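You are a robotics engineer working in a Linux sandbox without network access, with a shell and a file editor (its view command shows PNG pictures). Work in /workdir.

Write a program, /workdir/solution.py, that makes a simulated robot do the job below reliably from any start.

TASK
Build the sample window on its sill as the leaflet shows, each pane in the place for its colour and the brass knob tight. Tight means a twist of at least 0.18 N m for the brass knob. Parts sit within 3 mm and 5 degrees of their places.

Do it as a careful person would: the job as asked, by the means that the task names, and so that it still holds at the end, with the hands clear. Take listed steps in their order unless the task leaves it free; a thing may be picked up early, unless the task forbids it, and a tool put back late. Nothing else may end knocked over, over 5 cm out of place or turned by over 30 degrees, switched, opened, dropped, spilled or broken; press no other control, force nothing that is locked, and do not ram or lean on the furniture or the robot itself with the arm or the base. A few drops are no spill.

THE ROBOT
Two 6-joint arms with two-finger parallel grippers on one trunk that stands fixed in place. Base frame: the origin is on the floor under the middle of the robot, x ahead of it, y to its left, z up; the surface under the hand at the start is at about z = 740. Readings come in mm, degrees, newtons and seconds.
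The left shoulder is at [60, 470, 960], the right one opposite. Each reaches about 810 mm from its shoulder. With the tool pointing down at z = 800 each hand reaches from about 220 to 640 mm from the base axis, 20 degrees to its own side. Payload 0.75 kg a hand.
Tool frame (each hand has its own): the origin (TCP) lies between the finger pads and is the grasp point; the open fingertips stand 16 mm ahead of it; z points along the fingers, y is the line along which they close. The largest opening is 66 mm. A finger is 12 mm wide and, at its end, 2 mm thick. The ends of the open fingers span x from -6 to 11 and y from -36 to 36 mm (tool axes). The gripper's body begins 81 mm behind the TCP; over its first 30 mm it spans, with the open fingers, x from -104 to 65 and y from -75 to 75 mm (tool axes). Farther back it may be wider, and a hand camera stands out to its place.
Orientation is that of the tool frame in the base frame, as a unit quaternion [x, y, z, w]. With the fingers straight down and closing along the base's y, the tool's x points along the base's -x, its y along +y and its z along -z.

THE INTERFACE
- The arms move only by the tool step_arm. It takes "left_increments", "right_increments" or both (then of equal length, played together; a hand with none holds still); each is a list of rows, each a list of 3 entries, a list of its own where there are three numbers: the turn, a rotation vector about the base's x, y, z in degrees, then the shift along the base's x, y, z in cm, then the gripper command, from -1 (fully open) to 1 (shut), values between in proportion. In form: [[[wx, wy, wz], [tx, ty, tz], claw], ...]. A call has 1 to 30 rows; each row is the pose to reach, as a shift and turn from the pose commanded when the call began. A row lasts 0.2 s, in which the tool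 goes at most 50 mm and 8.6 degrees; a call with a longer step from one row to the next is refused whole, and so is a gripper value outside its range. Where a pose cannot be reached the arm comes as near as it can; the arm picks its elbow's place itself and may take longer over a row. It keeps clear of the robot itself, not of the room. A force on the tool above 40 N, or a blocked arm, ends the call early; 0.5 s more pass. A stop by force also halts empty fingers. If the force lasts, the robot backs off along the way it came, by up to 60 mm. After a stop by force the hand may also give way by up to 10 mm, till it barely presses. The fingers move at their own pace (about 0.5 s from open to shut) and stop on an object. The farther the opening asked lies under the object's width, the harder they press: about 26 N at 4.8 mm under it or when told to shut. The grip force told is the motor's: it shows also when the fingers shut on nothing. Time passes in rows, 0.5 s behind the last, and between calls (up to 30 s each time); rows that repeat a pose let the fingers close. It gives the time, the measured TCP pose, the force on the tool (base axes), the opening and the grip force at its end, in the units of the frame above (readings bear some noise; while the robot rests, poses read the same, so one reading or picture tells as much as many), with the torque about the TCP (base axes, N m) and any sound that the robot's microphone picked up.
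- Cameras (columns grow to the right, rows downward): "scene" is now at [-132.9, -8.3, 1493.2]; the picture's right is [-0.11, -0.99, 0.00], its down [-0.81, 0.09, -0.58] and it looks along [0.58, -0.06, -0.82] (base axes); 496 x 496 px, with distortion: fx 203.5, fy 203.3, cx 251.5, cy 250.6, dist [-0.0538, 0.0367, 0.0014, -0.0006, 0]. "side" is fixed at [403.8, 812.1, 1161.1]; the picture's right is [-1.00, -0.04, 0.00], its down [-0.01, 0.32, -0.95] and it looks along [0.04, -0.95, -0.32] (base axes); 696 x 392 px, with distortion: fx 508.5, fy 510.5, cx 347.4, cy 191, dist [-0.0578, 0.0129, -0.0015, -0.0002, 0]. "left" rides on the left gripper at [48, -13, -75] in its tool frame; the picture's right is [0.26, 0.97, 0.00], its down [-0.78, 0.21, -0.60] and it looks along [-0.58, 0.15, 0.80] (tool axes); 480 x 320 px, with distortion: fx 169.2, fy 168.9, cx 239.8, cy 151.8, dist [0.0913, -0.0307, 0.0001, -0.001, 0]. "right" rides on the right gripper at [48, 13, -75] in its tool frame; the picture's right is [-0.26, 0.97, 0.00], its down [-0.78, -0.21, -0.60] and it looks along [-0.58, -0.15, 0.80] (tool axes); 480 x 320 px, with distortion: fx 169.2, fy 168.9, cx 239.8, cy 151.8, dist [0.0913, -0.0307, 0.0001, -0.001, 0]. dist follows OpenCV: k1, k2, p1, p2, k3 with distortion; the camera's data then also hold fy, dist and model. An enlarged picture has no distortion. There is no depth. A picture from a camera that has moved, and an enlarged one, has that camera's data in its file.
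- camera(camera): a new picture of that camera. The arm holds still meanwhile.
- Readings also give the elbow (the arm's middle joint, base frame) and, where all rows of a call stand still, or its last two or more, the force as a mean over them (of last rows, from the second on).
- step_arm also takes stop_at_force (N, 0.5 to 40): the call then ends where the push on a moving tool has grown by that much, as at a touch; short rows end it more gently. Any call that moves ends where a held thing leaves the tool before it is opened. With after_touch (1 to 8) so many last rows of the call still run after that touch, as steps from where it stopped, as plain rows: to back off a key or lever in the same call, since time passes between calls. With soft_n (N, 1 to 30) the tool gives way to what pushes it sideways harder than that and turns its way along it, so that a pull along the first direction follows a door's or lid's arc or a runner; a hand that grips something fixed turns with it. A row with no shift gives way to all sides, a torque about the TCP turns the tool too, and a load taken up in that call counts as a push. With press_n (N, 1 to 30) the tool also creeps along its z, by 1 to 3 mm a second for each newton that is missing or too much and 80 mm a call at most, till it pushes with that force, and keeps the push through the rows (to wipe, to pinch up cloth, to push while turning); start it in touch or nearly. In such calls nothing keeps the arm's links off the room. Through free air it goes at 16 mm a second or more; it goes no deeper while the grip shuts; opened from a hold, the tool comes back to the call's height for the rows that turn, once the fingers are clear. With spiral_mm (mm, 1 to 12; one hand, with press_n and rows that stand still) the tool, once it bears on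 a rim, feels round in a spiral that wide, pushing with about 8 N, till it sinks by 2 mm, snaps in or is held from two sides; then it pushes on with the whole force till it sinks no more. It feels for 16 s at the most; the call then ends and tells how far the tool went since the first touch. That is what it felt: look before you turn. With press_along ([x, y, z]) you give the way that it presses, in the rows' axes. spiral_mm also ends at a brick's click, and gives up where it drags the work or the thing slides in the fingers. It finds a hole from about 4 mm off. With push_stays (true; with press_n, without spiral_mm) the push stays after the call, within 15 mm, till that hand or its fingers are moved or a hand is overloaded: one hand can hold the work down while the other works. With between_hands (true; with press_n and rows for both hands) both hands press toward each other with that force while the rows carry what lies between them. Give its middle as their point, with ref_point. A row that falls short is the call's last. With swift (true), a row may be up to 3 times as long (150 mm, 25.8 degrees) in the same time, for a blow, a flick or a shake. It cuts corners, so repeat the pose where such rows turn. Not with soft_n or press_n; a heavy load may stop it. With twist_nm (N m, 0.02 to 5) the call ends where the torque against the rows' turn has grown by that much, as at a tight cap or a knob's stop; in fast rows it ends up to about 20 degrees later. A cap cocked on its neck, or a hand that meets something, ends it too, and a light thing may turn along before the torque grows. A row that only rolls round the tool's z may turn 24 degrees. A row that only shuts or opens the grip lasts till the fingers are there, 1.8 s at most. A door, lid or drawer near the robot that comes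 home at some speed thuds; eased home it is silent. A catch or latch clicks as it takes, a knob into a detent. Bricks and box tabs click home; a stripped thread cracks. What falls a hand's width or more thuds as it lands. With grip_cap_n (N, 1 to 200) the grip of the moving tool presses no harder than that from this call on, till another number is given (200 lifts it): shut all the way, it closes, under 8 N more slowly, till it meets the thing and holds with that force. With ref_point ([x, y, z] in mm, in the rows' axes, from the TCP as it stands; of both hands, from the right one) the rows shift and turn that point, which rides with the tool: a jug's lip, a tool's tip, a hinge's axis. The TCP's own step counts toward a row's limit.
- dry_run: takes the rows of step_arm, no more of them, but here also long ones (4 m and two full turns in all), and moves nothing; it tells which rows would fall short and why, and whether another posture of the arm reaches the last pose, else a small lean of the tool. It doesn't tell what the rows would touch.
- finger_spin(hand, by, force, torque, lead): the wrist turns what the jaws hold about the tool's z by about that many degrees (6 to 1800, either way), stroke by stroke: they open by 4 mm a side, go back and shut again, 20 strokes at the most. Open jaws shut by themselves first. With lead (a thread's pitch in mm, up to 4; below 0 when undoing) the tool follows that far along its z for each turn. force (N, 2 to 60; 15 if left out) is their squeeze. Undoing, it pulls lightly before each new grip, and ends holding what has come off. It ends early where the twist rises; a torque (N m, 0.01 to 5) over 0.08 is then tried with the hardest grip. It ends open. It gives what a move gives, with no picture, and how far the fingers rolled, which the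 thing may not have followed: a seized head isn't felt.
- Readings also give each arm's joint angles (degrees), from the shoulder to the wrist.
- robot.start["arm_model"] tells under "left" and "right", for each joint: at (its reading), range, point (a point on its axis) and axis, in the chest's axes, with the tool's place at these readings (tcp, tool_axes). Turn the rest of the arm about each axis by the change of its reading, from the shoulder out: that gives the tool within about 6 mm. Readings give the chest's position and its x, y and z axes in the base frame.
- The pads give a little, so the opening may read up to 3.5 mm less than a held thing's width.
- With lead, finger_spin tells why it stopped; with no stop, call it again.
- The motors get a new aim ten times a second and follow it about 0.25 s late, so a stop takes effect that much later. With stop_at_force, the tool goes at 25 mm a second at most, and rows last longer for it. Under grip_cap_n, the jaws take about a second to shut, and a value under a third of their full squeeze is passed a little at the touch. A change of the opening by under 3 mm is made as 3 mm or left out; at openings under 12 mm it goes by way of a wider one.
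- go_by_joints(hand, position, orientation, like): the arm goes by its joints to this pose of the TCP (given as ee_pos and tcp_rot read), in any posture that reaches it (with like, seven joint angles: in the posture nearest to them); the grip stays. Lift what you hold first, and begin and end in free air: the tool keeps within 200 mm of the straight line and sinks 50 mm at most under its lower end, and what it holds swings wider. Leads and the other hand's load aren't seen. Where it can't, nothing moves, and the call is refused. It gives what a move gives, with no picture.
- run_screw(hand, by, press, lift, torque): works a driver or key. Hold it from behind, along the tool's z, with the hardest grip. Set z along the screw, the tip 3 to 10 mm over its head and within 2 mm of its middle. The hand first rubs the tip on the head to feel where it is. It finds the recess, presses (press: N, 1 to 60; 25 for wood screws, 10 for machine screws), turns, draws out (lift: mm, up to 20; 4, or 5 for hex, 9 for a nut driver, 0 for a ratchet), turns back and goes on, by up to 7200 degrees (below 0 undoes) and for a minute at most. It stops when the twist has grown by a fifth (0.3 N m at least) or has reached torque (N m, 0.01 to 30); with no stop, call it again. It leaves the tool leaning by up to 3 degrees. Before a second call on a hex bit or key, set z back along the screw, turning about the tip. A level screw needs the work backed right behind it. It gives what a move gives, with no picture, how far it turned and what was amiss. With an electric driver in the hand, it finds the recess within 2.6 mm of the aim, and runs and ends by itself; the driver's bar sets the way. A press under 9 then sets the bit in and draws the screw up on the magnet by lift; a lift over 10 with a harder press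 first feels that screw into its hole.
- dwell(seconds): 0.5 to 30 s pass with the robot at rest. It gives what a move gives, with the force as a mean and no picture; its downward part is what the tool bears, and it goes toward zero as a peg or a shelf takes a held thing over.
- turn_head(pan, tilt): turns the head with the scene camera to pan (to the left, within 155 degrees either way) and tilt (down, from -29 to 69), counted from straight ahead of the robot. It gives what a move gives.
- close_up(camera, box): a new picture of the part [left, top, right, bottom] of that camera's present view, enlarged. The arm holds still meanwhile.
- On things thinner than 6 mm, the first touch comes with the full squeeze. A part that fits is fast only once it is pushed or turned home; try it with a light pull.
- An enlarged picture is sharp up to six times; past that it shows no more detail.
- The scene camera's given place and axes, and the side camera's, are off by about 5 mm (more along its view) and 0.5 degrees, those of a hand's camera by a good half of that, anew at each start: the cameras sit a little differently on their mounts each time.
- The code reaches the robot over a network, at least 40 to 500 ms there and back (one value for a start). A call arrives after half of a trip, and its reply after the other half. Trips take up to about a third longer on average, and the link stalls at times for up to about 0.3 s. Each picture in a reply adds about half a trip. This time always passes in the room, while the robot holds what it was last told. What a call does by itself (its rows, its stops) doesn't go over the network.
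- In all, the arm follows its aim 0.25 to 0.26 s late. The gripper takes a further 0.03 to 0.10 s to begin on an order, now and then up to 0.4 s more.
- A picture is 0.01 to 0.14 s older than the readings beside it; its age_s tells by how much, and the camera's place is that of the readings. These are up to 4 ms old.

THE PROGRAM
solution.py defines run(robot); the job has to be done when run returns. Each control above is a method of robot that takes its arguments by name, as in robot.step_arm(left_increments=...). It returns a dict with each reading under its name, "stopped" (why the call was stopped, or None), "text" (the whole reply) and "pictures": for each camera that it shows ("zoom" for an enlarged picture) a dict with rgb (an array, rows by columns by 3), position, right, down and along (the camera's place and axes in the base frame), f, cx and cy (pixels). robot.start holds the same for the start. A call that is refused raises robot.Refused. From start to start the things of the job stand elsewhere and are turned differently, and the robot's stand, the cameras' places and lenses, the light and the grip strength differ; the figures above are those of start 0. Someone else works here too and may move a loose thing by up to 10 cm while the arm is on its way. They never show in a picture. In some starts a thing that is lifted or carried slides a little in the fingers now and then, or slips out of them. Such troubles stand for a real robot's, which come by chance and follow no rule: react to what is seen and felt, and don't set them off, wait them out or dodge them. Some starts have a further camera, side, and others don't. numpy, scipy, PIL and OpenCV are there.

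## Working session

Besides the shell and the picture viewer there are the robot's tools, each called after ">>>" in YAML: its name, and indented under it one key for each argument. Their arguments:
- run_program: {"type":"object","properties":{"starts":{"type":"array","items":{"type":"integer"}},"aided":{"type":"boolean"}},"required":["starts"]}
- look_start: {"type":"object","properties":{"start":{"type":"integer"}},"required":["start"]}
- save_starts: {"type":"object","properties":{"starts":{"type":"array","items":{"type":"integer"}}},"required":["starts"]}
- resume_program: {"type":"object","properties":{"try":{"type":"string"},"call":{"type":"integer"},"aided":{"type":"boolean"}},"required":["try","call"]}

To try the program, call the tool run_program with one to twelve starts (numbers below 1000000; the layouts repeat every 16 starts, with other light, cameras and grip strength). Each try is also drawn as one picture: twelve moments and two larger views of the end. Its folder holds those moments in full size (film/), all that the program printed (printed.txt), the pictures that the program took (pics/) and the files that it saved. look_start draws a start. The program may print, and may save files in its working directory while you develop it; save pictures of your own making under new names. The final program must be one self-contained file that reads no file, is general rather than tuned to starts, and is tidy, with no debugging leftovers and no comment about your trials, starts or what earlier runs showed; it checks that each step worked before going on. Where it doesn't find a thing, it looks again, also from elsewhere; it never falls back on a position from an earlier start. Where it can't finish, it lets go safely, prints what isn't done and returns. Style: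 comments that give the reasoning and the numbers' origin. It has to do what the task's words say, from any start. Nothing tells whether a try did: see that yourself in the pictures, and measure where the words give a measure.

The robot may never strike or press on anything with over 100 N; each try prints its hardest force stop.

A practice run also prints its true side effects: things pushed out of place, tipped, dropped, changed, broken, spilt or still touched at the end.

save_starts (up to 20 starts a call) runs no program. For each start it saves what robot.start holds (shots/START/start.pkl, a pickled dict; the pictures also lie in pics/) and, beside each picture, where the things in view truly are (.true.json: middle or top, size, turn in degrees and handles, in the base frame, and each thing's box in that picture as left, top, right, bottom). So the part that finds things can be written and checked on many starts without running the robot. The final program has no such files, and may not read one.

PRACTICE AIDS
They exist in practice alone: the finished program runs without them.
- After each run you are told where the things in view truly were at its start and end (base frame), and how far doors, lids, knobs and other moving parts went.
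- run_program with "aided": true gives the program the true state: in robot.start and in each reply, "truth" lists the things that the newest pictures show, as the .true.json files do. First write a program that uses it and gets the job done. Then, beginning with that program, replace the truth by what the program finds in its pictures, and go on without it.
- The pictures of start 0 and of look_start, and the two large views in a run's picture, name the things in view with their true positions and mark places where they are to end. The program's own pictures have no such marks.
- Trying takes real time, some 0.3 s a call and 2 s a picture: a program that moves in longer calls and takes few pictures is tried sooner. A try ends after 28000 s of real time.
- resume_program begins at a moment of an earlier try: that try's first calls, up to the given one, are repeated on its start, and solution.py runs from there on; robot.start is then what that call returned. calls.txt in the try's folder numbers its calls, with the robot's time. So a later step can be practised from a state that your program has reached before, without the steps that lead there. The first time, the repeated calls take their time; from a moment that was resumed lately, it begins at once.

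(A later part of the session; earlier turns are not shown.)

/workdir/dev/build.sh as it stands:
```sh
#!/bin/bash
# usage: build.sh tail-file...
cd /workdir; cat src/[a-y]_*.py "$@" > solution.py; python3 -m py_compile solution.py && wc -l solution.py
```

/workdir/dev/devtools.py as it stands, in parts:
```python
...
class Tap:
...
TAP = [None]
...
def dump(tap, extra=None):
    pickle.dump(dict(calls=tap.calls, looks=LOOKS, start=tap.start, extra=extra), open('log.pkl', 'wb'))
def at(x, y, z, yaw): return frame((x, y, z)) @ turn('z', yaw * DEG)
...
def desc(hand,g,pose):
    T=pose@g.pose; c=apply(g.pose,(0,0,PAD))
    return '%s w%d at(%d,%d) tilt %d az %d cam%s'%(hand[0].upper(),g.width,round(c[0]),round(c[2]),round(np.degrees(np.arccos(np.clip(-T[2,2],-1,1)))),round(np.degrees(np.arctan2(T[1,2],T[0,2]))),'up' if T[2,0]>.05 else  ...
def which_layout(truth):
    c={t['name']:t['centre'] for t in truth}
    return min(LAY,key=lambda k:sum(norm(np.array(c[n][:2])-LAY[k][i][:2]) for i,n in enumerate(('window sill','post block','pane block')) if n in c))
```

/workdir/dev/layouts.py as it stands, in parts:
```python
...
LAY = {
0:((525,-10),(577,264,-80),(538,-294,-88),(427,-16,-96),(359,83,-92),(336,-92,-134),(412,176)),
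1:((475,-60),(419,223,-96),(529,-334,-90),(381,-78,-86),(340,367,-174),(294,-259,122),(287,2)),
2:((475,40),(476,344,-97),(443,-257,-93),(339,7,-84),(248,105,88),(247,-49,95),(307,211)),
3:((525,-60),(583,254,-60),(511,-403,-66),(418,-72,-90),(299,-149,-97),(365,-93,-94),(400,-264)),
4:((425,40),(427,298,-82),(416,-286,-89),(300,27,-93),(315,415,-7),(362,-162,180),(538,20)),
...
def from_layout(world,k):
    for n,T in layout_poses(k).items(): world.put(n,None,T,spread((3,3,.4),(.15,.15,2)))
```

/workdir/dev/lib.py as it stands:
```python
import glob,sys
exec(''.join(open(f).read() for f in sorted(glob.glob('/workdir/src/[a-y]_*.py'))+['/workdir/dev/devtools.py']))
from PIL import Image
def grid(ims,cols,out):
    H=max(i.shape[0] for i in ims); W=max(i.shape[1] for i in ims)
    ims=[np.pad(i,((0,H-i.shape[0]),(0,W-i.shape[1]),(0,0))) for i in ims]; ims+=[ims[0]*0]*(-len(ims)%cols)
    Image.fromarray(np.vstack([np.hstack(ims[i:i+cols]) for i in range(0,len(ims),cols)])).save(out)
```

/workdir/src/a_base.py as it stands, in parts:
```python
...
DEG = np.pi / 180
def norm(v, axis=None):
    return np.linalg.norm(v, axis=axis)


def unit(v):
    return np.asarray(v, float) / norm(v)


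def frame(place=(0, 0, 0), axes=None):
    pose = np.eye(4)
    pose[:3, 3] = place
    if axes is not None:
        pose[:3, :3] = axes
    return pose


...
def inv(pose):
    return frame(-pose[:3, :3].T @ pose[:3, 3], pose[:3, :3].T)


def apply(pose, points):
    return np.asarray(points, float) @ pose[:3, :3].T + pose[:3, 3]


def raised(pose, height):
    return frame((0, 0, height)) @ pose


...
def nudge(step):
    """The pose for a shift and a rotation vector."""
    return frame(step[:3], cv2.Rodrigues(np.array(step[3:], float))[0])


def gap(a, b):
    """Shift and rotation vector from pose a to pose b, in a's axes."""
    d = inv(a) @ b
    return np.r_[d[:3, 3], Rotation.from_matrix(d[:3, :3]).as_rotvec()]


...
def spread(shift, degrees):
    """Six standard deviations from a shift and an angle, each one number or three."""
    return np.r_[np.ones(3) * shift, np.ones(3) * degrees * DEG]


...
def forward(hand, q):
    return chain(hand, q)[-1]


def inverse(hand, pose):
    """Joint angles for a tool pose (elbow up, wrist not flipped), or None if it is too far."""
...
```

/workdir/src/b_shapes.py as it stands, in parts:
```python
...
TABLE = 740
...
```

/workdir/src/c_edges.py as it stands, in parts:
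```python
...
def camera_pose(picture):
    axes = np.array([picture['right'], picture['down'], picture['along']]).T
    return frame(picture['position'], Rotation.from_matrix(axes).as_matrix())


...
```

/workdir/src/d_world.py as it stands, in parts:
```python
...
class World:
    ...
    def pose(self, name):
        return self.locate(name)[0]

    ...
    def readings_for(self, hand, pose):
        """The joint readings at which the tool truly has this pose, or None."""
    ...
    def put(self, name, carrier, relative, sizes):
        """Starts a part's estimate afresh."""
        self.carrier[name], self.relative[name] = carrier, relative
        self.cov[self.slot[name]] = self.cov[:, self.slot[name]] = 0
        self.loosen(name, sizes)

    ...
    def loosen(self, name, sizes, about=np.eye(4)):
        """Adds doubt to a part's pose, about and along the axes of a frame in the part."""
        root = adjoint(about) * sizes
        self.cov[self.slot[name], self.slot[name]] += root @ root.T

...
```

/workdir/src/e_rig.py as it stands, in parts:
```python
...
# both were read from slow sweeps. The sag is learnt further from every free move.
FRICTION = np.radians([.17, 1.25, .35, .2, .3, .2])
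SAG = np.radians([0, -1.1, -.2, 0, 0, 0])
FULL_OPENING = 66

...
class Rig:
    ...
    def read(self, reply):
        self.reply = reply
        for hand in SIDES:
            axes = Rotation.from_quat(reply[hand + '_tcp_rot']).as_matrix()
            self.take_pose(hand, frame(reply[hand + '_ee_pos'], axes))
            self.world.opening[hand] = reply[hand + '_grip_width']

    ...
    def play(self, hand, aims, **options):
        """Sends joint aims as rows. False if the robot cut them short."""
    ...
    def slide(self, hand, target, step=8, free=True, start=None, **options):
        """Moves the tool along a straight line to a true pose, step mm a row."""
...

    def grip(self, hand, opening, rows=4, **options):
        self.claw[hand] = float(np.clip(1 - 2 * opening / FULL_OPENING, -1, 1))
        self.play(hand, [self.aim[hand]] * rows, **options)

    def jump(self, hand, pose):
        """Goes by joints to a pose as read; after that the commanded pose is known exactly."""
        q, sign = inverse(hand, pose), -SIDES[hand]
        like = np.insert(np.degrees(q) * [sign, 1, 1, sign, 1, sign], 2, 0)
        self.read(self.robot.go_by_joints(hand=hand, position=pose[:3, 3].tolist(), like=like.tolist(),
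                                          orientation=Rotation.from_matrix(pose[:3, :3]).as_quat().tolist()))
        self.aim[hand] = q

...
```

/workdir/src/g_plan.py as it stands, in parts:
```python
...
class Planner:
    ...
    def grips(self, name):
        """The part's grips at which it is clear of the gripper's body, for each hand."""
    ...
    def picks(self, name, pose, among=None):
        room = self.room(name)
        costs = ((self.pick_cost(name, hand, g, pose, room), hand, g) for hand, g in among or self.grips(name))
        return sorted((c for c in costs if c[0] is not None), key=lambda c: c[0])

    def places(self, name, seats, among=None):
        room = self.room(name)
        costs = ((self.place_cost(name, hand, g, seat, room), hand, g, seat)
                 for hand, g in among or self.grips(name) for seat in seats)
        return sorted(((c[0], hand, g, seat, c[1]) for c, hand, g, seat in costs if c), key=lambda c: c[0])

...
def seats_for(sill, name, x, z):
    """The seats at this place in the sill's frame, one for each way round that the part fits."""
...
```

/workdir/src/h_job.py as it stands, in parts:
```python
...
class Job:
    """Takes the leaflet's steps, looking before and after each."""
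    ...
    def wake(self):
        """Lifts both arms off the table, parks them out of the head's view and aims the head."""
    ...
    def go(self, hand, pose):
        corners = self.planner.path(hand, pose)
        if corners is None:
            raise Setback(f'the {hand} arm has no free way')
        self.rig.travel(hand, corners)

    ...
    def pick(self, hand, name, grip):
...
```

```bash
cd /workdir; cat > dev/t_b.py <<'E'
import traceback
def run(robot):
    tap = Tap(robot); job = Job(tap); w = job.world; rig = job.rig; rec = []
    rng = np.random.default_rng(1); h = 'left'
    try:
        job.wake()
        q0 = np.radians([-36.6, 45, 55, -34, 66.7, -117.3]); T0 = forward(h, q0); tip = apply(inv(T0), T0[:3, 3] - (0, 0, 100))
        rig.jump(h, raised(T0, 20))
        Ji = np.array([inverse(h, T0 @ nudge(d)) - q0 for d in np.diag(spread(.3, .12))]).T
        sd = norm(Ji, 1); down = inverse(h, raised(T0, -1)) - q0
        s = np.sign(down + 1e-9); s[2] = -1
        D = 3 * sd * s
        rise = (apply(forward(h, q0 - D), tip) - apply(T0, tip))[2]
        D = D + down * max(0, 3 - rise)
        print('sd', sd / DEG, 'down', down / DEG, 'D', D / DEG, apply(forward(h, q0 - D), tip) - apply(T0, tip))
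        F = np.radians([.17, 1.25, .4, .22, .3, .1]); lead = F * s + np.radians([0, -1.5, -.4, -.2, -.05, 0])
        for i in range(24):
            back = q0 + lead - 2 * F * s - 1.6 * D
            rig.jump(h, forward(h, back)); qb = w.joints[h]
            a = q0 + lead - 1.6 * D
            rig.play(h, [back + (a - back) * (0, .5, 0, 0, 0, 0), back + (a - back) * (.5, .9, .5, .5, .5, .5), q0 + lead - D, q0 + lead, q0 + lead])
            q1 = w.joints[h]; p1 = apply(w.pose(h), tip); lead += (q0 - q1) / min(i + 1, 8)
            n = 1 + i // 12
            rig.read(tap.step_arm(left_increments=[[[0, 0, 0], [0, 0, 0], -1]] * n, press_n=1 + i % 2, press_along=[0, 0, -1]))
            p2 = apply(w.pose(h), tip); q2 = w.joints[h]
            print('swoop', p1 - apply(T0, tip), 'press', p2 - p1, (q2 - q1) / DEG, rig.reply['left_contact_force'], rig.reply['clock'])
            if i in (3, 15):
                rig.read(tap.step_arm(left_increments=[[[0, 0, 0], [0, 0, 0], -1]] * 3)); print('  still', apply(w.pose(h), tip) - p2, rig.reply['left_contact_force'])
        print(lead / DEG)
    except Exception: traceback.print_exc(file=__import__('sys').stdout)
    dump(tap, rec); print('\n' * 3000)
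E
dev/build.sh dev/devtools.py dev/layouts.py dev/t_b.py
```

```text
1314 solution.py
```

>>> run_program:
  starts: [0]

```text
start 0: the program ran to its end; ended at 96 s after 81 calls; force stops 0; side effects: none; picture: runs/014_start0/film.png
truly, at the start (base frame, mm): window stile middle [646.0, 276.0, 837.0], turned -80.0 degrees; window mullion middle [577.0, 264.0, 845.0], turned -80.0 degrees; window stile middle [508.0, 252.0, 837.0], turned 100.0 degrees; frosted pane middle [563.0, -293.0, 781.0], turned -88.0 degrees; bronze pane middle [463.0, -296.0, 781.0], turned -88.0 degrees; tinted pane middle [613.0, -291.0, 781.0], turned -88.0 degrees; solar pane middle [513.0, -294.0, 781.0], turned -88.0 degrees; glazing bar middle [359.0, 83.0, 748.0], turned -92.0 degrees; glazing bar middle [336.0, -92.0, 748.0], turned -134.0 degrees; head rail middle [427.0, -16.0, 749.0], turned -96.0 degrees; brass knob middle [412.0, 176.0, 752.0], turned 57.0 degrees; post block middle [577.0, 264.0, 754.0], turned -80.0 degrees; window sill middle [525.0, -10.0, 755.0], turned -90.0 degrees; pane block middle [538.0, -294.0, 750.0], turned -88.0 degrees
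truly, at the end (base frame, mm): window stile middle [646.0, 276.0, 837.0], turned -80.0 degrees; window mullion middle [577.0, 264.0, 845.0], turned -80.0 degrees; window stile middle [508.0, 252.0, 837.0], turned 100.0 degrees; frosted pane middle [563.0, -293.0, 781.0], turned -88.0 degrees; bronze pane middle [463.0, -296.0, 781.0], turned -88.0 degrees; tinted pane middle [613.0, -291.0, 781.0], turned -88.0 degrees; solar pane middle [513.0, -294.0, 781.0], turned -88.0 degrees; glazing bar middle [359.0, 83.0, 748.0], turned -92.0 degrees; glazing bar middle [336.0, -92.0, 748.0], turned -134.0 degrees; head rail middle [427.0, -16.0, 749.0], turned -96.0 degrees; brass knob middle [412.0, 176.0, 752.0], turned 57.0 degrees; window sill middle [525.0, -10.0, 755.0], turned -90.0 degrees; post block middle [577.0, 264.0, 754.0], turned -80.0 degrees; pane block middle [538.0, -294.0, 750.0], turned -88.0 degrees; leaflet middle [827.0, -95.0, 873.0], turned -99.0 degrees
```

```bash
cd /workdir; grep -v '^$' runs/014_start0/printed.txt | cut -c1-220 | awk '!/#/ || c++<3'
```

```text
sd [0.05 0.13 0.26 0.15 0.22 0.18] down [ 0.    0.05  0.11 -0.04 -0.13  0.09] D [ 0.15  0.62 -0.28 -0.63 -1.27  0.98] [-6.16  4.16  2.98]
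swoop [ 0.27  0.03 -0.43] press [ 0.62 -0.13  0.1 ] [-0.01 -0.05  0.07  0.06 -0.19 -0.05] [-13.2, 9.6, 1.2] 14.3
swoop [-0.8   0.11 -1.03] press [ 0.3 -0.2 -0.7] [ 0.    0.13 -0.11 -0.01 -0.02  0.02] [-18.4, 13.6, -0.6] 17.7
swoop [-0.3  -0.48 -0.33] press [ 0.5 -0.3 -0.2] [ 0.01  0.16 -0.27  0.02  0.09 -0.06] [-18.7, 14.4, 0.5] 21.0
swoop [ 1.41 -0.86  1.27] press [0.82 0.14 0.1 ] [ 0.   -0.01 -0.03  0.1  -0.08  0.07] [-8.9, 6.1, 2.6] 24.4
  still [ 0.4  0.1 -0.2] [-8.8, 6.1, 1.9]
swoop [ 2.26 -1.23  0.27] press [ 0.15 -0.4  -0.1 ] [ 0.04 -0.02  0.13 -0.2  -0.17  0.1 ] [-3.2, 1.3, 3.1] 28.9
swoop [-0.94  0.47 -0.83] press [ 1.11 -0.13 -0.5 ] [ 0.01 -0.04  0.18  0.   -0.35  0.16] [-12.8, 8.7, 1.2] 32.4
swoop [-0.83  0.34  0.07] press [ 0.03 -0.   -2.2 ] [ 0.05  0.29 -0.1  -0.13  0.01  0.14] [-20.2, 15.3, -0.7] 35.7
swoop [-1.52  0.36 -0.53] press [ 1.02  0.14 -0.7 ] [ 0.02  0.07 -0.02  0.08 -0.14  0.14] [-19.6, 13.7, -0.9] 39.0
swoop [ 1.12 -0.04  0.07] press [ 0.3 -0.1  0.1] [ 0.01  0.08 -0.16  0.02  0.08 -0.04] [-7.8, 5.0, 0.6] 42.4
swoop [-1.42  0.99  0.17] press [ 0.78 -0.01 -0.7 ] [ 0.05  0.22 -0.28 -0.01  0.12  0.17] [-18.0, 13.7, 0.1] 45.8
swoop [-1.32  0.26 -0.03] press [ 0.17 -0.14  0.1 ] [ 0.05  0.09 -0.15 -0.11  0.11  0.03] [-18.8, 13.6, -1.1] 49.1
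swoop [ 2.96 -0.42  0.27] press [ 0.28 -0.29 -0.1 ] [ 0.06  0.03  0.03 -0.19 -0.04  0.31] [-3.9, 1.9, 3.4] 52.5
swoop [-0.04 -0.53 -1.13] press [ 1.71 -0.95  0.4 ] [ 0.   -0.1   0.18 -0.09 -0.5   0.29] [-11.3, 8.0, 1.6] 56.0
swoop [ 1.47 -0.54 -0.63] press [ 1.9  -1.17  0.31] [ 0.   -0.    0.02 -0.09 -0.4   0.41] [1.4, -2.1, 5.3] 59.5
swoop [-0.3  -0.15  0.07] press [ 0.98 -0.03 -1.  ] [-0.    0.25 -0.31  0.15  0.05  0.  ] [-17.8, 11.8, 0.8] 63.1
swoop [-0.66  0.35  0.57] press [ 1.82 -1.27 -1.5 ] [ 0.04  0.26 -0.11 -0.21 -0.35  0.51] [-3.2, 2.0, 3.2] 66.9
  still [ 0.2  0.  -0.3] [0.3, 0.7, 3.1]
swoop [-0.29 -1.05  2.07] press [ 0.7  0.1 -2.7] [ 0.05  0.26  0.04 -0.08 -0.22  0.23] [-12.3, 7.7, 1.5] 71.6
swoop [-0.35  0.46 -0.93] press [ 2.57 -1.63  0.1 ] [ 0.01 -0.06  0.2  -0.2  -0.71  0.59] [-4.0, 3.0, 4.5] 75.2
swoop [-0.41  0.8  -0.63] press [ 0.2 -0.  -1.1] [ 0.01  0.1   0.04 -0.03 -0.1   0.09] [-20.4, 14.2, 0.4] 78.7
swoop [-0.   -0.15 -0.93] press [ 2.06 -1.02  0.4 ] [ 0.01  0.01 -0.03 -0.05 -0.38  0.31] [-6.8, 4.5, 3.2] 82.2
swoop [-0.99  0.52 -0.43] press [ 1.07 -0.38 -1.2 ] [ 0.05  0.21 -0.12 -0.1  -0.13  0.23] [-17.3, 12.5, 0.0] 85.8
swoop [0.4  0.17 0.57] press [ 1.21 -0.63 -1.4 ] [-0.02  0.11  0.09 -0.   -0.41  0.16] [-9.6, 6.4, 1.6] 89.3
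swoop [0.82 0.09 0.87] press [ 1.26 -0.68 -0.6 ] [ 0.03  0.15 -0.11 -0.1  -0.18  0.3 ] [-7.4, 4.0, 2.6] 92.9
swoop [-0.32 -0.61  0.17] press [ 2.63 -1.3   0.2 ] [ 0.04  0.04 -0.02 -0.13 -0.48  0.49] [-7.9, 5.0, 2.4] 96.4
[ 0.2  -0.5  -0.49 -0.49 -0.44  0.34]
```

```bash
cd /workdir; python3 - <<'E'
p='/workdir/src/e_rig.py'; s=open(p).read()
s=s.replace('''FRICTION = np.radians([.17, 1.25, .35, .2, .3, .2])
SAG = np.radians([0, -1.1, -.2, 0, 0, 0])
''','''FRICTION = np.radians([.17, 1.25, .38, .22, .3, .1])
SAG = np.radians([0, -1.4, -.4, 0, 0, 0])
# Every row that moves lands off by chance, by this much (standard deviation of repeated moves).
SCATTER = spread(.3, .12)
''')
s=s.replace('''    def grip(self, hand''','''    def swoop(self, hand, target, trim, tips):
        """Rises, then comes down on a pose so that every joint slides in the last row.

        A row's scatter is a few tenths of a mm only if all joints follow it; with some of them
        stuck it grows to 2 mm. trim: what earlier swoops fell short by. Gives this one's share.
        """
        q, pose = self.world.readings_for(hand, target), target
        scatter = norm([self.world.readings_for(hand, pose @ nudge(d)) - q for d in np.diag(SCATTER)], 0)
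        down = q - self.world.readings_for(hand, raised(pose, 1))
        way = np.where(down + scatter * (0, .1, .1, 0, 0, 0) > 0, 1, -1)
        for height in range(4, 20):
            stroke = way * np.maximum(4 * scatter, np.abs(down) * height)
            if (apply(forward(hand, q - stroke), tips) - apply(forward(hand, q), tips))[:, 2].min() > 3:
                break
        aim, slack = q + self.sag[hand] + FRICTION * way + trim, 2 * FRICTION * way
        top = aim - slack - 1.6 * stroke
        self.play(hand, [top, top, top + slack * (0, .5, 0, 0, 0, 0), top + slack * (.5, .9, .5, .5, .5, .5),
                         aim - stroke, aim, aim])
        return q - self.world.joints[hand]

    def dip(self, hand, depth):
        """One row straight down from a swoop's end, whose joints have no slack left to take up."""
        q = self.world.joints[hand]
        aim = self.aim[hand] + self.world.readings_for(hand, raised(self.world.pose(hand), -depth)) - q
        self.play(hand, [aim, aim])

    def grip(self, hand''')
open(p,'w').write(s)
E
cat > dev/t_c.py <<'E'
import traceback
def run(robot):
    tap = Tap(robot); TAP[0] = tap; job = Job(tap); w = job.world; rig = job.rig
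    try:
        k = which_layout(robot.start['truth']); from_layout(w, k); print(robot.start['truth'][0])
        w.put('leaflet', None, at(LAY[k][0][0] + 270, LAY[k][0][1], 740, -90), spread(.01, .01))
        job.wake()
        job.rig.look(*[('scene', [(x, y + dy, z) for x, z in ((200, TABLE), (740, TABLE), (680, 950)) for dy in (-220, 220)]) for y in (380, 0, -380)])
        job.rig.look(('left',), ('right',))
        name = 'mullion'; hand = 'left'
        seats = seats_for(w.pose('sill'), name, 0, 0); P = job.planner
        among = [(h, g) for h, g in P.grips(name) if h == hand and abs(np.degrees(np.arccos(-g.pose[2, 2])) - 60) < 1]
        ok = {id(g) for _, _, g in P.picks(name, w.pose(name), among)}
        _, _, grip, seat, _ = [p for p in P.places(name, seats, among) if id(p[2]) in ok][0]
        print(desc(hand, grip, w.pose(name)), desc(hand, grip, seat.pose))
        job.pick(hand, name, grip)
        def tool(height, off=(0, 0)): return w.pose('sill') @ seat.relative @ frame((*off, height)) @ inv(w.relative[name])
        def off(): return apply(inv(w.pose('sill') @ seat.relative) @ w.pose(name), seat.leading).ravel()
        def look():
            a = off(); r = w.relative[name]; w.loosen(name, spread(.1, .1), inv(r))
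            mouth = apply(raised(w.pose('sill') @ seat.relative, seat.entry), seat.leading)
            rig.look(('scene', mouth, 90), (hand,), (hand, mouth, 30))
            print('      seen', off(), 'change', off() - a, 'in hand', gap(inv(r), inv(w.relative[name])) / spread(1, 1), 'play', w.errors[hand, 'play'] / DEG)
        job.go(hand, tool(seat.entry + 20)); look(); print('q', w.joints[hand] / DEG)
        trim = np.zeros(6); n = 0
        for i in range(3):
            n += 1; trim += rig.swoop(hand, tool(seat.entry + 6), trim, apply(w.relative[name], seat.leading)) / n; print('high', off()); look()
        for o in ((0, 0), (0, 0), (1, 0), (-1, 0), (0, 1), (0, -1), (2, 0), (-2, 0), (0, 2), (0, -2), (0, 0)):
            for i in range(8):
                n += 1; trim += rig.swoop(hand, tool(seat.entry + 1.5, o), trim, apply(w.relative[name], seat.leading)) / min(n, 6); e = off() - (*o, 1.5); print('  low', e)
                if norm(e[:2]) < .35 and abs(e[2]) < .9: break
            look(); rig.dip(hand, off()[2] + 3.5); print('DIP', o, off()); look()
            rig.slide(hand, raised(w.pose(hand), 10), 4); look()
    except Exception: traceback.print_exc(file=__import__('sys').stdout)
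    dump(tap); print('\n' * 3000)
E
dev/build.sh dev/devtools.py dev/layouts.py dev/t_c.py
```

```text
1346 solution.py
```

>>> run_program:
  starts: [0]
  aided: true

```text
start 0: the program ran to its end; ended at 271 s after 240 calls; force stops 0; side effects: win mullion is still touched; picture: runs/015_start0/film.png
truly, at the start (base frame, mm): window stile middle [646.0, 276.0, 837.0], turned -80.0 degrees; window mullion middle [577.0, 264.0, 845.0], turned -80.0 degrees; window stile middle [508.0, 252.0, 837.0], turned 100.0 degrees; frosted pane middle [563.0, -293.0, 781.0], turned -88.0 degrees; bronze pane middle [463.0, -296.0, 781.0], turned -88.0 degrees; tinted pane middle [613.0, -291.0, 781.0], turned -88.0 degrees; solar pane middle [513.0, -294.0, 781.0], turned -88.0 degrees; glazing bar middle [359.0, 83.0, 748.0], turned -92.0 degrees; glazing bar middle [336.0, -92.0, 748.0], turned -134.0 degrees; head rail middle [427.0, -16.0, 749.0], turned -96.0 degrees; brass knob middle [412.0, 176.0, 752.0], turned 57.0 degrees; post block middle [577.0, 264.0, 754.0], turned -80.0 degrees; window sill middle [525.0, -10.0, 755.0], turned -90.0 degrees; pane block middle [538.0, -294.0, 750.0], turned -88.0 degrees
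truly, at the end (base frame, mm): window stile middle [645.0, 276.0, 837.0], turned -80.0 degrees; window mullion middle [524.0, -9.0, 876.0], turned -91.0 degrees; window stile middle [507.0, 252.0, 837.0], turned 100.0 degrees; frosted pane middle [563.0, -293.0, 781.0], turned -88.0 degrees; bronze pane middle [463.0, -296.0, 781.0], turned -88.0 degrees; tinted pane middle [613.0, -291.0, 781.0], turned -88.0 degrees; solar pane middle [513.0, -294.0, 781.0], turned -88.0 degrees; glazing bar middle [359.0, 83.0, 748.0], turned -92.0 degrees; glazing bar middle [336.0, -92.0, 748.0], turned -134.0 degrees; head rail middle [427.0, -16.0, 749.0], turned -96.0 degrees; brass knob middle [412.0, 176.0, 752.0], turned 57.0 degrees; window sill middle [525.0, -10.0, 755.0], turned -90.0 degrees; post block middle [576.0, 264.0, 754.0], turned -80.0 degrees; leaflet middle [827.0, -95.0, 873.0], turned -99.0 degrees; pane block middle [538.0, -294.0, 750.0], turned -88.0 degrees
```

```bash
cd /workdir; grep -v -e '^$' -e ' look ' -e reach runs/015_start0/printed.txt | cut -c1-200
```

```text
{'name': 'window stile', 'centre': [646.0, 276.0, 837.0], 'size': [26.0, 24.0, 183.0], 'yaw': -80.0, 'tilt': 0, 'foot_top_z': [746.0, 929.0]}
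L w24 at(0,132) tilt 60 az -81 camup L w24 at(0,132) tilt 60 az -90 camup
   width 23.2 off [ 0.28  1.06  0.75 -0.39  0.15 -0.03]
      seen [ 0.99 -4.12 14.34] change [ 1.56 -0.77 -0.51] in hand [-0.02  0.07  0.23  0.08  0.01  0.27] play [-0.05  0.03 -0.03 -0.06 -0.04 -0.01]
q [-33.29  49.88  53.55 -61.04  56.94 -95.34]
high [-0.36  0.75  5.66]
      seen [-0.1  -0.04  4.93] change [ 0.26 -0.79 -0.72] in hand [-0.01  0.04 -0.02 -0.09 -0.    0.07] play [-0.05  0.04 -0.02 -0.05 -0.05 -0.02]
high [-1.06  0.45  4.37]
      seen [-0.78 -0.19  4.14] change [ 0.28 -0.64 -0.22] in hand [ 0.01  0.    0.05 -0.06 -0.    0.06] play [-0.04  0.04 -0.01 -0.05 -0.05 -0.04]
high [ 1.36 -0.53  7.81]
      seen [ 1.59 -1.24  7.53] change [ 0.23 -0.71 -0.28] in hand [ 0.01  0.01 -0.02 -0.02  0.02  0.01] play [-0.05  0.04 -0.01 -0.06 -0.06 -0.04]
  low [-0.11  0.81 -0.07]
  low [ 0.79 -0.98 -0.36]
  low [0.52 0.22 0.75]
  low [1.77 1.21 0.27]
  low [-0.62 -1.04 -0.17]
  low [-0.14 -0.28  0.85]
      seen [ 0.16 -1.14  2.14] change [ 0.3  -0.86 -0.21] in hand [-0.04  0.02  0.02  0.   -0.03  0.11] play [-0.04  0.04 -0.02 -0.06 -0.06 -0.05]
DIP (0, 0) [ 0.05  0.1  -3.5 ]
      seen [ 0.34 -0.4  -3.52] change [ 0.29 -0.5  -0.02] in hand [-0.02  0.01 -0.01 -0.05  0.02  0.04] play [-0.05  0.04 -0.01 -0.06 -0.06 -0.06]
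      seen [-1.54 -2.23  0.94] change [-0.06 -0.74  0.22] in hand [ 0.05 -0.    0.03 -0.02  0.02  0.01] play [-0.04  0.03 -0.01 -0.05 -0.05 -0.06]
  low [-0.79  1.66  3.52]
  low [-0.28  2.16  2.52]
  low [ 1.07 -0.8   0.81]
  low [-0.2  -0.    1.21]
  low [1.14 0.6  0.73]
  low [ 0.08 -0.29  0.2 ]
      seen [ 0.48 -0.97  0.78] change [ 0.4  -0.69 -0.92] in hand [-0.    0.01 -0.05  0.03 -0.01  0.07] play [-0.05  0.03 -0.01 -0.05 -0.05 -0.06]
DIP (0, 0) [ 0.62  0.2  -0.32]
      seen [ 0.61 -0.41 -0.64] change [-0.02 -0.61 -0.32] in hand [ 0.02 -0.    0.   -0.02 -0.02 -0.  ] play [-0.04  0.03 -0.02 -0.05 -0.07 -0.06]
      seen [1.64 0.8  9.63] change [ 0.32 -0.84 -0.11] in hand [ 0.    0.01  0.02 -0.03 -0.    0.03] play [-0.03  0.03 -0.01 -0.06 -0.05 -0.07]
  low [-1.39 -1.71 -0.84]
  low [-0.48  0.28  1.4 ]
  low [0.43 0.45 1.01]
  low [-1.18 -1.31 -2.24]
  low [0.52 0.77 1.52]
  low [ 0.61 -0.6   2.12]
  low [ 0.24 -0.22  0.91]
  low [0.82 0.08 1.32]
      seen [ 2.57 -0.54  2.28] change [ 0.75 -0.61 -0.54] in hand [-0.   -0.01 -0.03 -0.05 -0.03  0.1 ] play [-0.04  0.02  0.   -0.05 -0.06 -0.09]
DIP (1, 0) [ 1.42  1.23 -2.02]
      seen [ 1.23  0.73 -2.31] change [-0.19 -0.51 -0.29] in hand [-0.03 -0.01 -0.01 -0.02  0.06  0.01] play [-0.03  0.03 -0.01 -0.04 -0.07 -0.07]
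      seen [ 1.02 -0.81  7.01] change [ 0.76 -1.09  0.13] in hand [ 0.    0.03 -0.04 -0.01  0.02  0.05] play [-0.02  0.03 -0.01 -0.05 -0.06 -0.07]
  low [-0.83 -1.16  0.22]
  low [1.74 0.87 1.18]
  low [ 0.32 -0.47  1.56]
  low [0.19 0.35 0.25]
  low [-1.13  0.63  0.24]
  low [-0.77  0.82 -1.57]
  low [ 0.24 -0.97  1.37]
  low [0.21 1.51 1.28]
      seen [-0.8   1.17  2.57] change [-0.01 -0.34 -0.21] in hand [ 0.01 -0.02  0.03  0.06 -0.01  0.01] play [-0.01  0.02 -0.   -0.04 -0.05 -0.07]
DIP (-1, 0) [-1.57  0.94 -2.51]
      seen [-1.15  0.56 -2.42] change [ 0.42 -0.38  0.09] in hand [-0.01  0.04  0.06 -0.02 -0.01  0.01] play [-0.02  0.02 -0.   -0.05 -0.04 -0.08]
      seen [-0.45 -0.05  7.23] change [ 1.25 -0.46  0.1 ] in hand [ 0.02  0.   -0.05 -0.07 -0.11  0.03] play [-0.03  0.01 -0.   -0.04 -0.05 -0.09]
  low [1.71 1.41 2.06]
  low [-0.68  1.05  0.31]
  low [-0.55  0.65 -0.5 ]
  low [ 0.35 -0.74 -0.09]
  low [ 0.32  0.17 -0.08]
  low [0.34 0.26 1.03]
  low [-1.39  0.37  1.11]
  low [0.51 0.45 0.53]
      seen [-0.15 -0.09  0.11] change [-0.67 -1.54 -1.92] in hand [-0.01  0.    0.05  0.06 -0.02  0.06] play [-0.    0.03 -0.   -0.04 -0.04 -0.07]
DIP (0, 1) [-0.55  1.2  -1.61]
      seen [ 0.06  0.42 -1.68] change [ 0.61 -0.78 -0.07] in hand [-0.04 -0.05 -0.04 -0.03  0.02 -0.01] play [-0.01  0.02  0.   -0.04 -0.03 -0.09]
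      seen [-0.61 -2.07  9.26] change [ 0.01 -0.47 -0.04] in hand [ 0.17  0.02  0.01  0.07 -0.05  0.01] play [-0.01  0.02 -0.01 -0.04 -0.05 -0.07]
  low [-1.48  1.12 -2.87]
  low [-0.46  1.49  0.17]
  low [-1.96  1.4  -2.27]
  low [2.03 0.59 1.32]
  low [-0.09 -0.38 -0.83]
  low [ 0.41 -0.48  0.89]
  low [ 1.09 -0.17  0.8 ]
  low [-0.02 -0.28 -0.53]
      seen [ 0.14 -2.08  0.24] change [ 0.16 -0.8  -0.73] in hand [-0.06 -0.02 -0.03 -0.02  0.   -0.  ] play [-0.02  0.03 -0.   -0.04 -0.04 -0.06]
DIP (0, -1) [-0.6  -0.45 -1.5 ]
      seen [-0.18 -1.4  -2.01] change [ 0.42 -0.95 -0.52] in hand [-0.03 -0.02 -0.09 -0.03  0.03  0.03] play [-0.02  0.03 -0.   -0.05 -0.05 -0.07]
      seen [-0.05 -0.6   7.67] change [ 0.41 -0.4   0.29] in hand [-0.07  0.01  0.05 -0.    0.02 -0.  ] play [-0.02  0.02  0.   -0.05 -0.05 -0.07]
  low [-1.67  0.06  0.07]
  low [-0.1   0.74 -0.41]
  low [0.81 0.05 1.42]
  low [-1.2  -0.02  0.38]
  low [ 0.3  -0.25 -0.61]
  low [-0.5   0.86  1.1 ]
  low [ 0.31 -0.34  0.2 ]
  low [-0.59 -0.82 -1.12]
      seen [ 1.66 -2.37 -1.22] change [ 0.25 -1.55 -1.6 ] in hand [ 0.14 -0.01 -0.08  0.05 -0.03  0.04] play [-0.02  0.05  0.01 -0.06 -0.06 -0.06]
DIP (2, 0) [ 1.52 -2.01 -1.42]
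      seen [ 1.69 -2.18 -0.88] change [ 0.17 -0.16  0.54] in hand [-0.12  0.05  0.12 -0.05  0.    0.02] play [-0.02  0.03  0.01 -0.06 -0.06 -0.07]
      seen [ 1.05 -3.04  9.04] change [ 0.69 -0.37  0.26] in hand [-0.02  0.    0.03 -0.03 -0.01  0.04] play [-0.03  0.01  0.02 -0.05 -0.05 -0.09]
  low [ 0.01  1.24 -1.19]
  low [0.05 1.24 1.24]
  low [0.85 1.23 0.44]
  low [ 0.77 -0.74  0.23]
  low [0.72 1.27 0.34]
  low [-1.15  0.79 -0.09]
  low [-0.75  0.67  0.22]
  low [0.41 0.3  0.74]
      seen [-1.23 -0.36  1.85] change [ 0.36 -0.66 -0.39] in hand [ 0.02  0.01 -0.02  0.01 -0.   -0.  ] play [-0.01  0.02  0.   -0.03 -0.06 -0.06]
DIP (-2, 0) [-1.83 -0.34 -2.34]
      seen [-1.04 -1.16 -2.48] change [ 0.79 -0.82 -0.14] in hand [ 0.1  -0.02 -0.03  0.02 -0.07  0.02] play [-0.01  0.01  0.01 -0.03 -0.05 -0.07]
      seen [-0.68 -0.69  5.83] change [ 1.07 -0.34 -0.76] in hand [-0.08 -0.02 -0.05 -0.05 -0.22 -0.02] play [-0.01  0.    0.02 -0.04 -0.04 -0.07]
  low [ 0.47 -1.29  1.62]
  low [-0.2 -0.5  0.4]
  low [ 1.12 -0.29  1.54]
  low [ 0.27 -0.59 -1.  ]
  low [ 1.25 -1.09  2.04]
  low [ 0.46 -1.58  0.72]
  low [-0.34  1.22  0.51]
  low [ 0.23 -0.66 -1.81]
      seen [ 0.7   0.45 -1.29] change [ 0.47 -0.9  -0.99] in hand [ 0.14 -0.02 -0.08  0.02 -0.06 -0.01] play [-0.02  0.02  0.02 -0.04 -0.04 -0.07]
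DIP (0, 2) [-0.36  0.08 -4.57]
      seen [-0.1  -0.02 -4.2 ] change [ 0.26 -0.1   0.37] in hand [-0.09  0.02  0.05 -0.02  0.01  0.01] play [-0.01  0.01  0.01 -0.04 -0.04 -0.07]
      seen [0.54 0.41 6.73] change [0.56 0.03 0.18] in hand [ 0.05  0.01 -0.04 -0.01 -0.16 -0.04] play [-0.01  0.   -0.   -0.03 -0.05 -0.07]
  low [-1.34  0.34 -1.83]
  low [-1.7  -0.47 -0.43]
  low [-0.53  0.23  0.5 ]
  low [-0.19  0.04  0.3 ]
      seen [-0.14 -2.68  1.42] change [ 0.05 -0.72 -0.39] in hand [ 0.03 -0.04  0.04 -0.   -0.02  0.  ] play [-0.01  0.01 -0.01 -0.03 -0.06 -0.06]
DIP (0, -2) [-0.01 -1.12 -0.83]
      seen [ 0.02 -1.03 -2.49] change [ 0.03  0.09 -1.65] in hand [-0.02  0.02  0.01 -0.03  0.02  0.  ] play [-0.01  0.02  0.   -0.03 -0.05 -0.07]
      seen [0.22 0.13 8.33] change [ 1.35 -0.32 -0.03] in hand [ 0.04 -0.01 -0.08 -0.08 -0.21 -0.05] play [-0.01  0.01  0.01 -0.02 -0.05 -0.07]
  low [-0.87  1.47 -0.46]
  low [ 1.1  -0.13 -0.23]
  low [-0.1  -0.33  0.67]
      seen [ 0.53 -1.03  1.77] change [ 0.62 -0.71 -0.39] in hand [ 0.08 -0.03  0.01  0.01 -0.07 -0.01] play [-0.03  0.02 -0.01 -0.03 -0.06 -0.07]
DIP (0, 0) [ 0.09  0.06 -3.56]
      seen [ 0.51 -0.28 -3.57] change [ 0.41 -0.35 -0.01] in hand [-0.03  0.    0.03 -0.03  0.02  0.01] play [-0.02  0.02 -0.02 -0.02 -0.06 -0.06]
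      seen [-0.25 -0.8   5.75] change [ 0.73 -0.77  0.38] in hand [-0.01  0.    0.02 -0.01 -0.02  0.01] play [-0.03  0.01 -0.01 -0.02 -0.05 -0.08]
```

```bash
cd /workdir; cat > /tmp/v.py <<'E'
exec(open('/workdir/dev/lib.py').read())
np.set_printoptions(precision=3)
for run in ('015_start0','010_start0'):
    L=pickle.load(open('runs/%s/log.pkl'%run,'rb')); S=L['start']
    def ee(r,h='left'): return frame(r[h+'_ee_pos'],Rotation.from_quat(r[h+'_tcp_rot']).as_matrix())
    M0=inv(ee(S))@camera_pose(S['pictures']['left']); N=frame((48.3,-12.8,-74.9),Rotation.from_rotvec([-31.1565,-24.0002,72.4496],degrees=True).as_matrix())
    print('start',gap(N,M0)/spread(1,1)); D=[]
    for l in L['looks'][1:]:
        ps=[p for p in l['pictures'] if p['camera']=='left']
        r=[c[2] for c in L['calls'][:l['call']] if 'left_ee_pos' in c[2]][-1]
        j=np.radians(np.delete(r['left_joint angles'],2)*[-1,1,1,-1,1,-1])
        D.append(np.r_[gap(ee(r),camera_pose(ps[0])@inv(N))/spread(1,1),gap(camera_pose(ps[0]),camera_pose(ps[-1]))/spread(1,1),gap(ee(r),forward('left',j))/spread(1,1)])
    D=np.array(D); print(D[:14,:12]); print(D[3:].mean(0).reshape(3,6)); print(D[3:].std(0).reshape(3,6))
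E
python3 /tmp/v.py
```

```text
start [-0.277 -0.144 -0.016  0.041  0.043  0.023]
[[-0.158 -0.351  0.28   0.057  0.028 -0.02   0.     0.     0.     0.     0.     0.   ]
 [ 0.494  0.246  0.526 -0.093 -0.072  0.058  0.026 -0.088  0.04   0.001 -0.003  0.005]
 [ 0.287  0.016  0.643 -0.015 -0.019  0.03   0.     0.     0.    -0.004  0.     0.003]
 [ 0.489  0.442  0.159 -0.103  0.033 -0.027  0.     0.     0.     0.003 -0.005  0.004]
 [ 0.369  0.32   0.233 -0.046 -0.006 -0.033  0.024 -0.035 -0.091  0.005 -0.002  0.001]
 [ 0.039  0.261  0.633 -0.003 -0.046 -0.092 -0.022  0.036  0.091 -0.005  0.007 -0.008]
 [ 0.361  0.212  0.512 -0.011  0.05  -0.078 -0.023  0.035  0.091 -0.005  0.005 -0.004]
 [ 0.074  0.368  0.579 -0.114 -0.02  -0.015 -0.119  0.019  0.073 -0.005  0.009 -0.011]
 [ 0.133  0.249  0.353 -0.01   0.036 -0.097 -0.023  0.036  0.091 -0.005  0.007 -0.009]
 [ 0.196  0.185  0.424 -0.057  0.018  0.039  0.     0.     0.     0.003 -0.005  0.008]
 [ 0.201  0.47   0.343 -0.001  0.015 -0.085  0.023 -0.035 -0.091  0.001 -0.004  0.004]
 [-0.138 -0.014  0.647  0.034 -0.033 -0.069 -0.044  0.071  0.182  0.008 -0.01  -0.028]
 [ 0.045  0.38   0.443 -0.105 -0.008 -0.035 -0.031  0.128  0.052 -0.006  0.007 -0.007]
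 [ 0.213  0.202  0.368 -0.047  0.086 -0.077 -0.022  0.036  0.091 -0.     0.005 -0.004]]
[[ 0.117  0.227  0.539 -0.043  0.031 -0.049]
 [-0.025  0.026  0.027 -0.     0.002 -0.004]
 [ 0.163  0.055 -0.014 -0.015  0.036  0.049]]
[[0.374 0.187 0.217 0.058 0.055 0.082]
 [0.038 0.047 0.064 0.005 0.005 0.007]
 [0.407 0.266 0.27  0.067 0.059 0.065]]
start [-0.277 -0.144 -0.016  0.041  0.043  0.023]
[[-0.132 -0.577  0.34   0.041 -0.027  0.043  0.     0.     0.     0.     0.     0.   ]
 [ 0.078  0.156  0.409  0.134 -0.086  0.076  0.     0.     0.     0.001 -0.006 -0.003]
 [ 0.335  0.209  0.438 -0.106  0.044 -0.045  0.     0.     0.     0.     0.     0.   ]
 [ 0.23   0.329  0.188 -0.054 -0.028 -0.043 -0.093 -0.034 -0.015  0.005 -0.011  0.001]
 [ 0.663  0.442 -0.093 -0.107  0.149 -0.1    0.017 -0.001 -0.098  0.006 -0.005  0.001]
 [ 0.034  0.099  0.519 -0.076  0.137 -0.09   0.     0.     0.    -0.003 -0.    -0.001]
 [-0.158 -0.291  0.591  0.247  0.106 -0.073  0.     0.     0.    -0.003 -0.    -0.003]
 [ 0.389  0.263  0.503 -0.052  0.027 -0.018  0.     0.     0.    -0.019 -0.019 -0.001]
 [ 0.401  0.4    0.671 -0.041  0.028  0.116  0.     0.     0.    -0.006 -0.009  0.006]
 [ 0.196  0.216  0.332  0.017  0.049  0.004  0.     0.     0.     0.006 -0.002  0.   ]]
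[[ 0.251  0.208  0.387 -0.009  0.067 -0.029]
 [-0.011 -0.005 -0.016 -0.002 -0.007  0.001]
 [ 0.056  0.114  0.163 -0.007  0.064  0.062]]
[[0.248 0.23  0.247 0.11  0.06  0.069]
 [0.034 0.012 0.034 0.008 0.006 0.003]
 [0.189 0.216 0.331 0.027 0.06  0.047]]
```

```bash
cd /workdir; cat > dev/t_b.py <<'E'
import traceback
def run(robot):
    tap = Tap(robot); job = Job(tap); w = job.world; rig = job.rig; rec = []
    rng = np.random.default_rng(1); h = 'left'
    def feel():
        p = tap.close_up(camera=h, box=[0, 0, 80, 53])['pictures']['zoom']
        return camera_pose(p) @ inv(w.mount[h])
    try:
        job.wake()
        q0 = np.radians([-36.6, 30, 60, -34, 66.7, -117.3]); T0 = forward(h, q0); rig.jump(h, T0)
        best = max((unit(v) for v in rng.normal(size=(400, 3))), key=lambda v: (np.abs(inverse(h, T0 @ nudge(np.r_[0, 0, 0, v * 3 * DEG])) - q0) / (.3, .8, 1, 1, 1, .8)).min())
        print((inverse(h, T0 @ nudge(np.r_[0, 0, 0, best * 3 * DEG])) - q0) / DEG)
        for mode, s in (('row', 0), ('row', 1), ('row', 3), ('row', 8), ('joints', 0), ('force', 8)):
            E = []
            P = lambda k: T0 @ nudge(np.r_[np.array([0, 1., 0]) * s * min(k, 1), best * 3 * DEG * k])
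            for i in range(16):
                rig.play(h, [inverse(h, P(k)) for k in (2, 4, 2)])
                if mode == 'joints': rig.jump(h, T0)
                else: rig.play(h, [inverse(h, P(k)) for k in (1, 0, 0)], **({'stop_at_force': 40} if mode == 'force' else {}))
                a = forward(h, w.joints[h]); b = feel()
                E.append(np.r_[gap(T0, b), gap(a, b)] / np.tile(spread(1, 1), 2))
            E = np.array(E); print(mode, s, 'mean', E.mean(0), 'sd', E.std(0))
    except Exception: traceback.print_exc(file=__import__('sys').stdout)
    dump(tap, rec); print('\n' * 3000)
E
dev/build.sh dev/devtools.py dev/layouts.py dev/t_b.py
```

```text
1335 solution.py
```

>>> run_program:
  starts: [0]

```text
start 0: the program ran to its end; ended at 262 s after 295 calls; force stops 0; side effects: none; picture: runs/016_start0/film.png
truly, at the start (base frame, mm): window stile middle [646.0, 276.0, 837.0], turned -80.0 degrees; window mullion middle [577.0, 264.0, 845.0], turned -80.0 degrees; window stile middle [508.0, 252.0, 837.0], turned 100.0 degrees; frosted pane middle [563.0, -293.0, 781.0], turned -88.0 degrees; bronze pane middle [463.0, -296.0, 781.0], turned -88.0 degrees; tinted pane middle [613.0, -291.0, 781.0], turned -88.0 degrees; solar pane middle [513.0, -294.0, 781.0], turned -88.0 degrees; glazing bar middle [359.0, 83.0, 748.0], turned -92.0 degrees; glazing bar middle [336.0, -92.0, 748.0], turned -134.0 degrees; head rail middle [427.0, -16.0, 749.0], turned -96.0 degrees; brass knob middle [412.0, 176.0, 752.0], turned 57.0 degrees; post block middle [577.0, 264.0, 754.0], turned -80.0 degrees; window sill middle [525.0, -10.0, 755.0], turned -90.0 degrees; pane block middle [538.0, -294.0, 750.0], turned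 -88.0 degrees
truly, at the end (base frame, mm): window stile middle [646.0, 276.0, 837.0], turned -80.0 degrees; window mullion middle [577.0, 264.0, 845.0], turned -80.0 degrees; window stile middle [508.0, 252.0, 837.0], turned 100.0 degrees; frosted pane middle [563.0, -293.0, 781.0], turned -88.0 degrees; bronze pane middle [463.0, -296.0, 781.0], turned -88.0 degrees; tinted pane middle [613.0, -291.0, 781.0], turned -88.0 degrees; solar pane middle [513.0, -294.0, 781.0], turned -88.0 degrees; glazing bar middle [359.0, 83.0, 748.0], turned -92.0 degrees; glazing bar middle [336.0, -92.0, 748.0], turned -134.0 degrees; head rail middle [427.0, -16.0, 749.0], turned -96.0 degrees; brass knob middle [412.0, 176.0, 752.0], turned 57.0 degrees; window sill middle [525.0, -10.0, 755.0], turned -90.0 degrees; post block middle [577.0, 264.0, 754.0], turned -80.0 degrees; pane block middle [538.0, -294.0, 750.0], turned -88.0 degrees; leaflet middle [827.0, -95.0, 873.0], turned -99.0 degrees
```

```bash
cd /workdir; grep -v '^$' runs/016_start0/printed.txt | cut -c1-220 | awk '!/#/ || c++<3'
```

```text
[-0.85 -1.71  2.65  2.2  -3.47 -1.78]
row 0 mean [-6.47  2.99  6.83 -0.57 -0.91 -0.49  0.24  0.45  0.22 -0.01  0.01 -0.03] sd [0.31 0.32 0.33 0.09 0.12 0.13 0.13 0.12 0.15 0.07 0.04 0.04]
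row 1 mean [-6.16  3.15  6.75 -0.56 -0.89 -0.4   0.2   0.43  0.3  -0.04  0.   -0.02] sd [0.28 0.45 0.28 0.08 0.1  0.1  0.2  0.16 0.2  0.04 0.03 0.04]
row 3 mean [-6.5   3.28  6.8  -0.55 -0.87 -0.4   0.22  0.42  0.3   0.    0.01 -0.03] sd [0.37 0.39 0.47 0.11 0.09 0.11 0.21 0.11 0.17 0.04 0.05 0.04]
row 8 mean [-6.57  3.01  7.14 -0.58 -0.96 -0.51  0.19  0.41  0.3  -0.01 -0.01 -0.01] sd [0.46 0.32 0.52 0.12 0.07 0.09 0.16 0.13 0.16 0.03 0.03 0.04]
joints 0 mean [-6.62  2.92  7.07 -0.56 -1.   -0.55  0.35  0.65  0.23 -0.1   0.02 -0.01] sd [0.2  0.33 0.26 0.11 0.13 0.1  0.2  0.19 0.22 0.06 0.05 0.04]
force 8 mean [-6.27  2.81  7.23 -0.53 -0.95 -0.48  0.16  0.5   0.22  0.01 -0.01 -0.03] sd [0.27 0.36 0.55 0.07 0.07 0.12 0.17 0.16 0.14 0.06 0.04 0.03]
```

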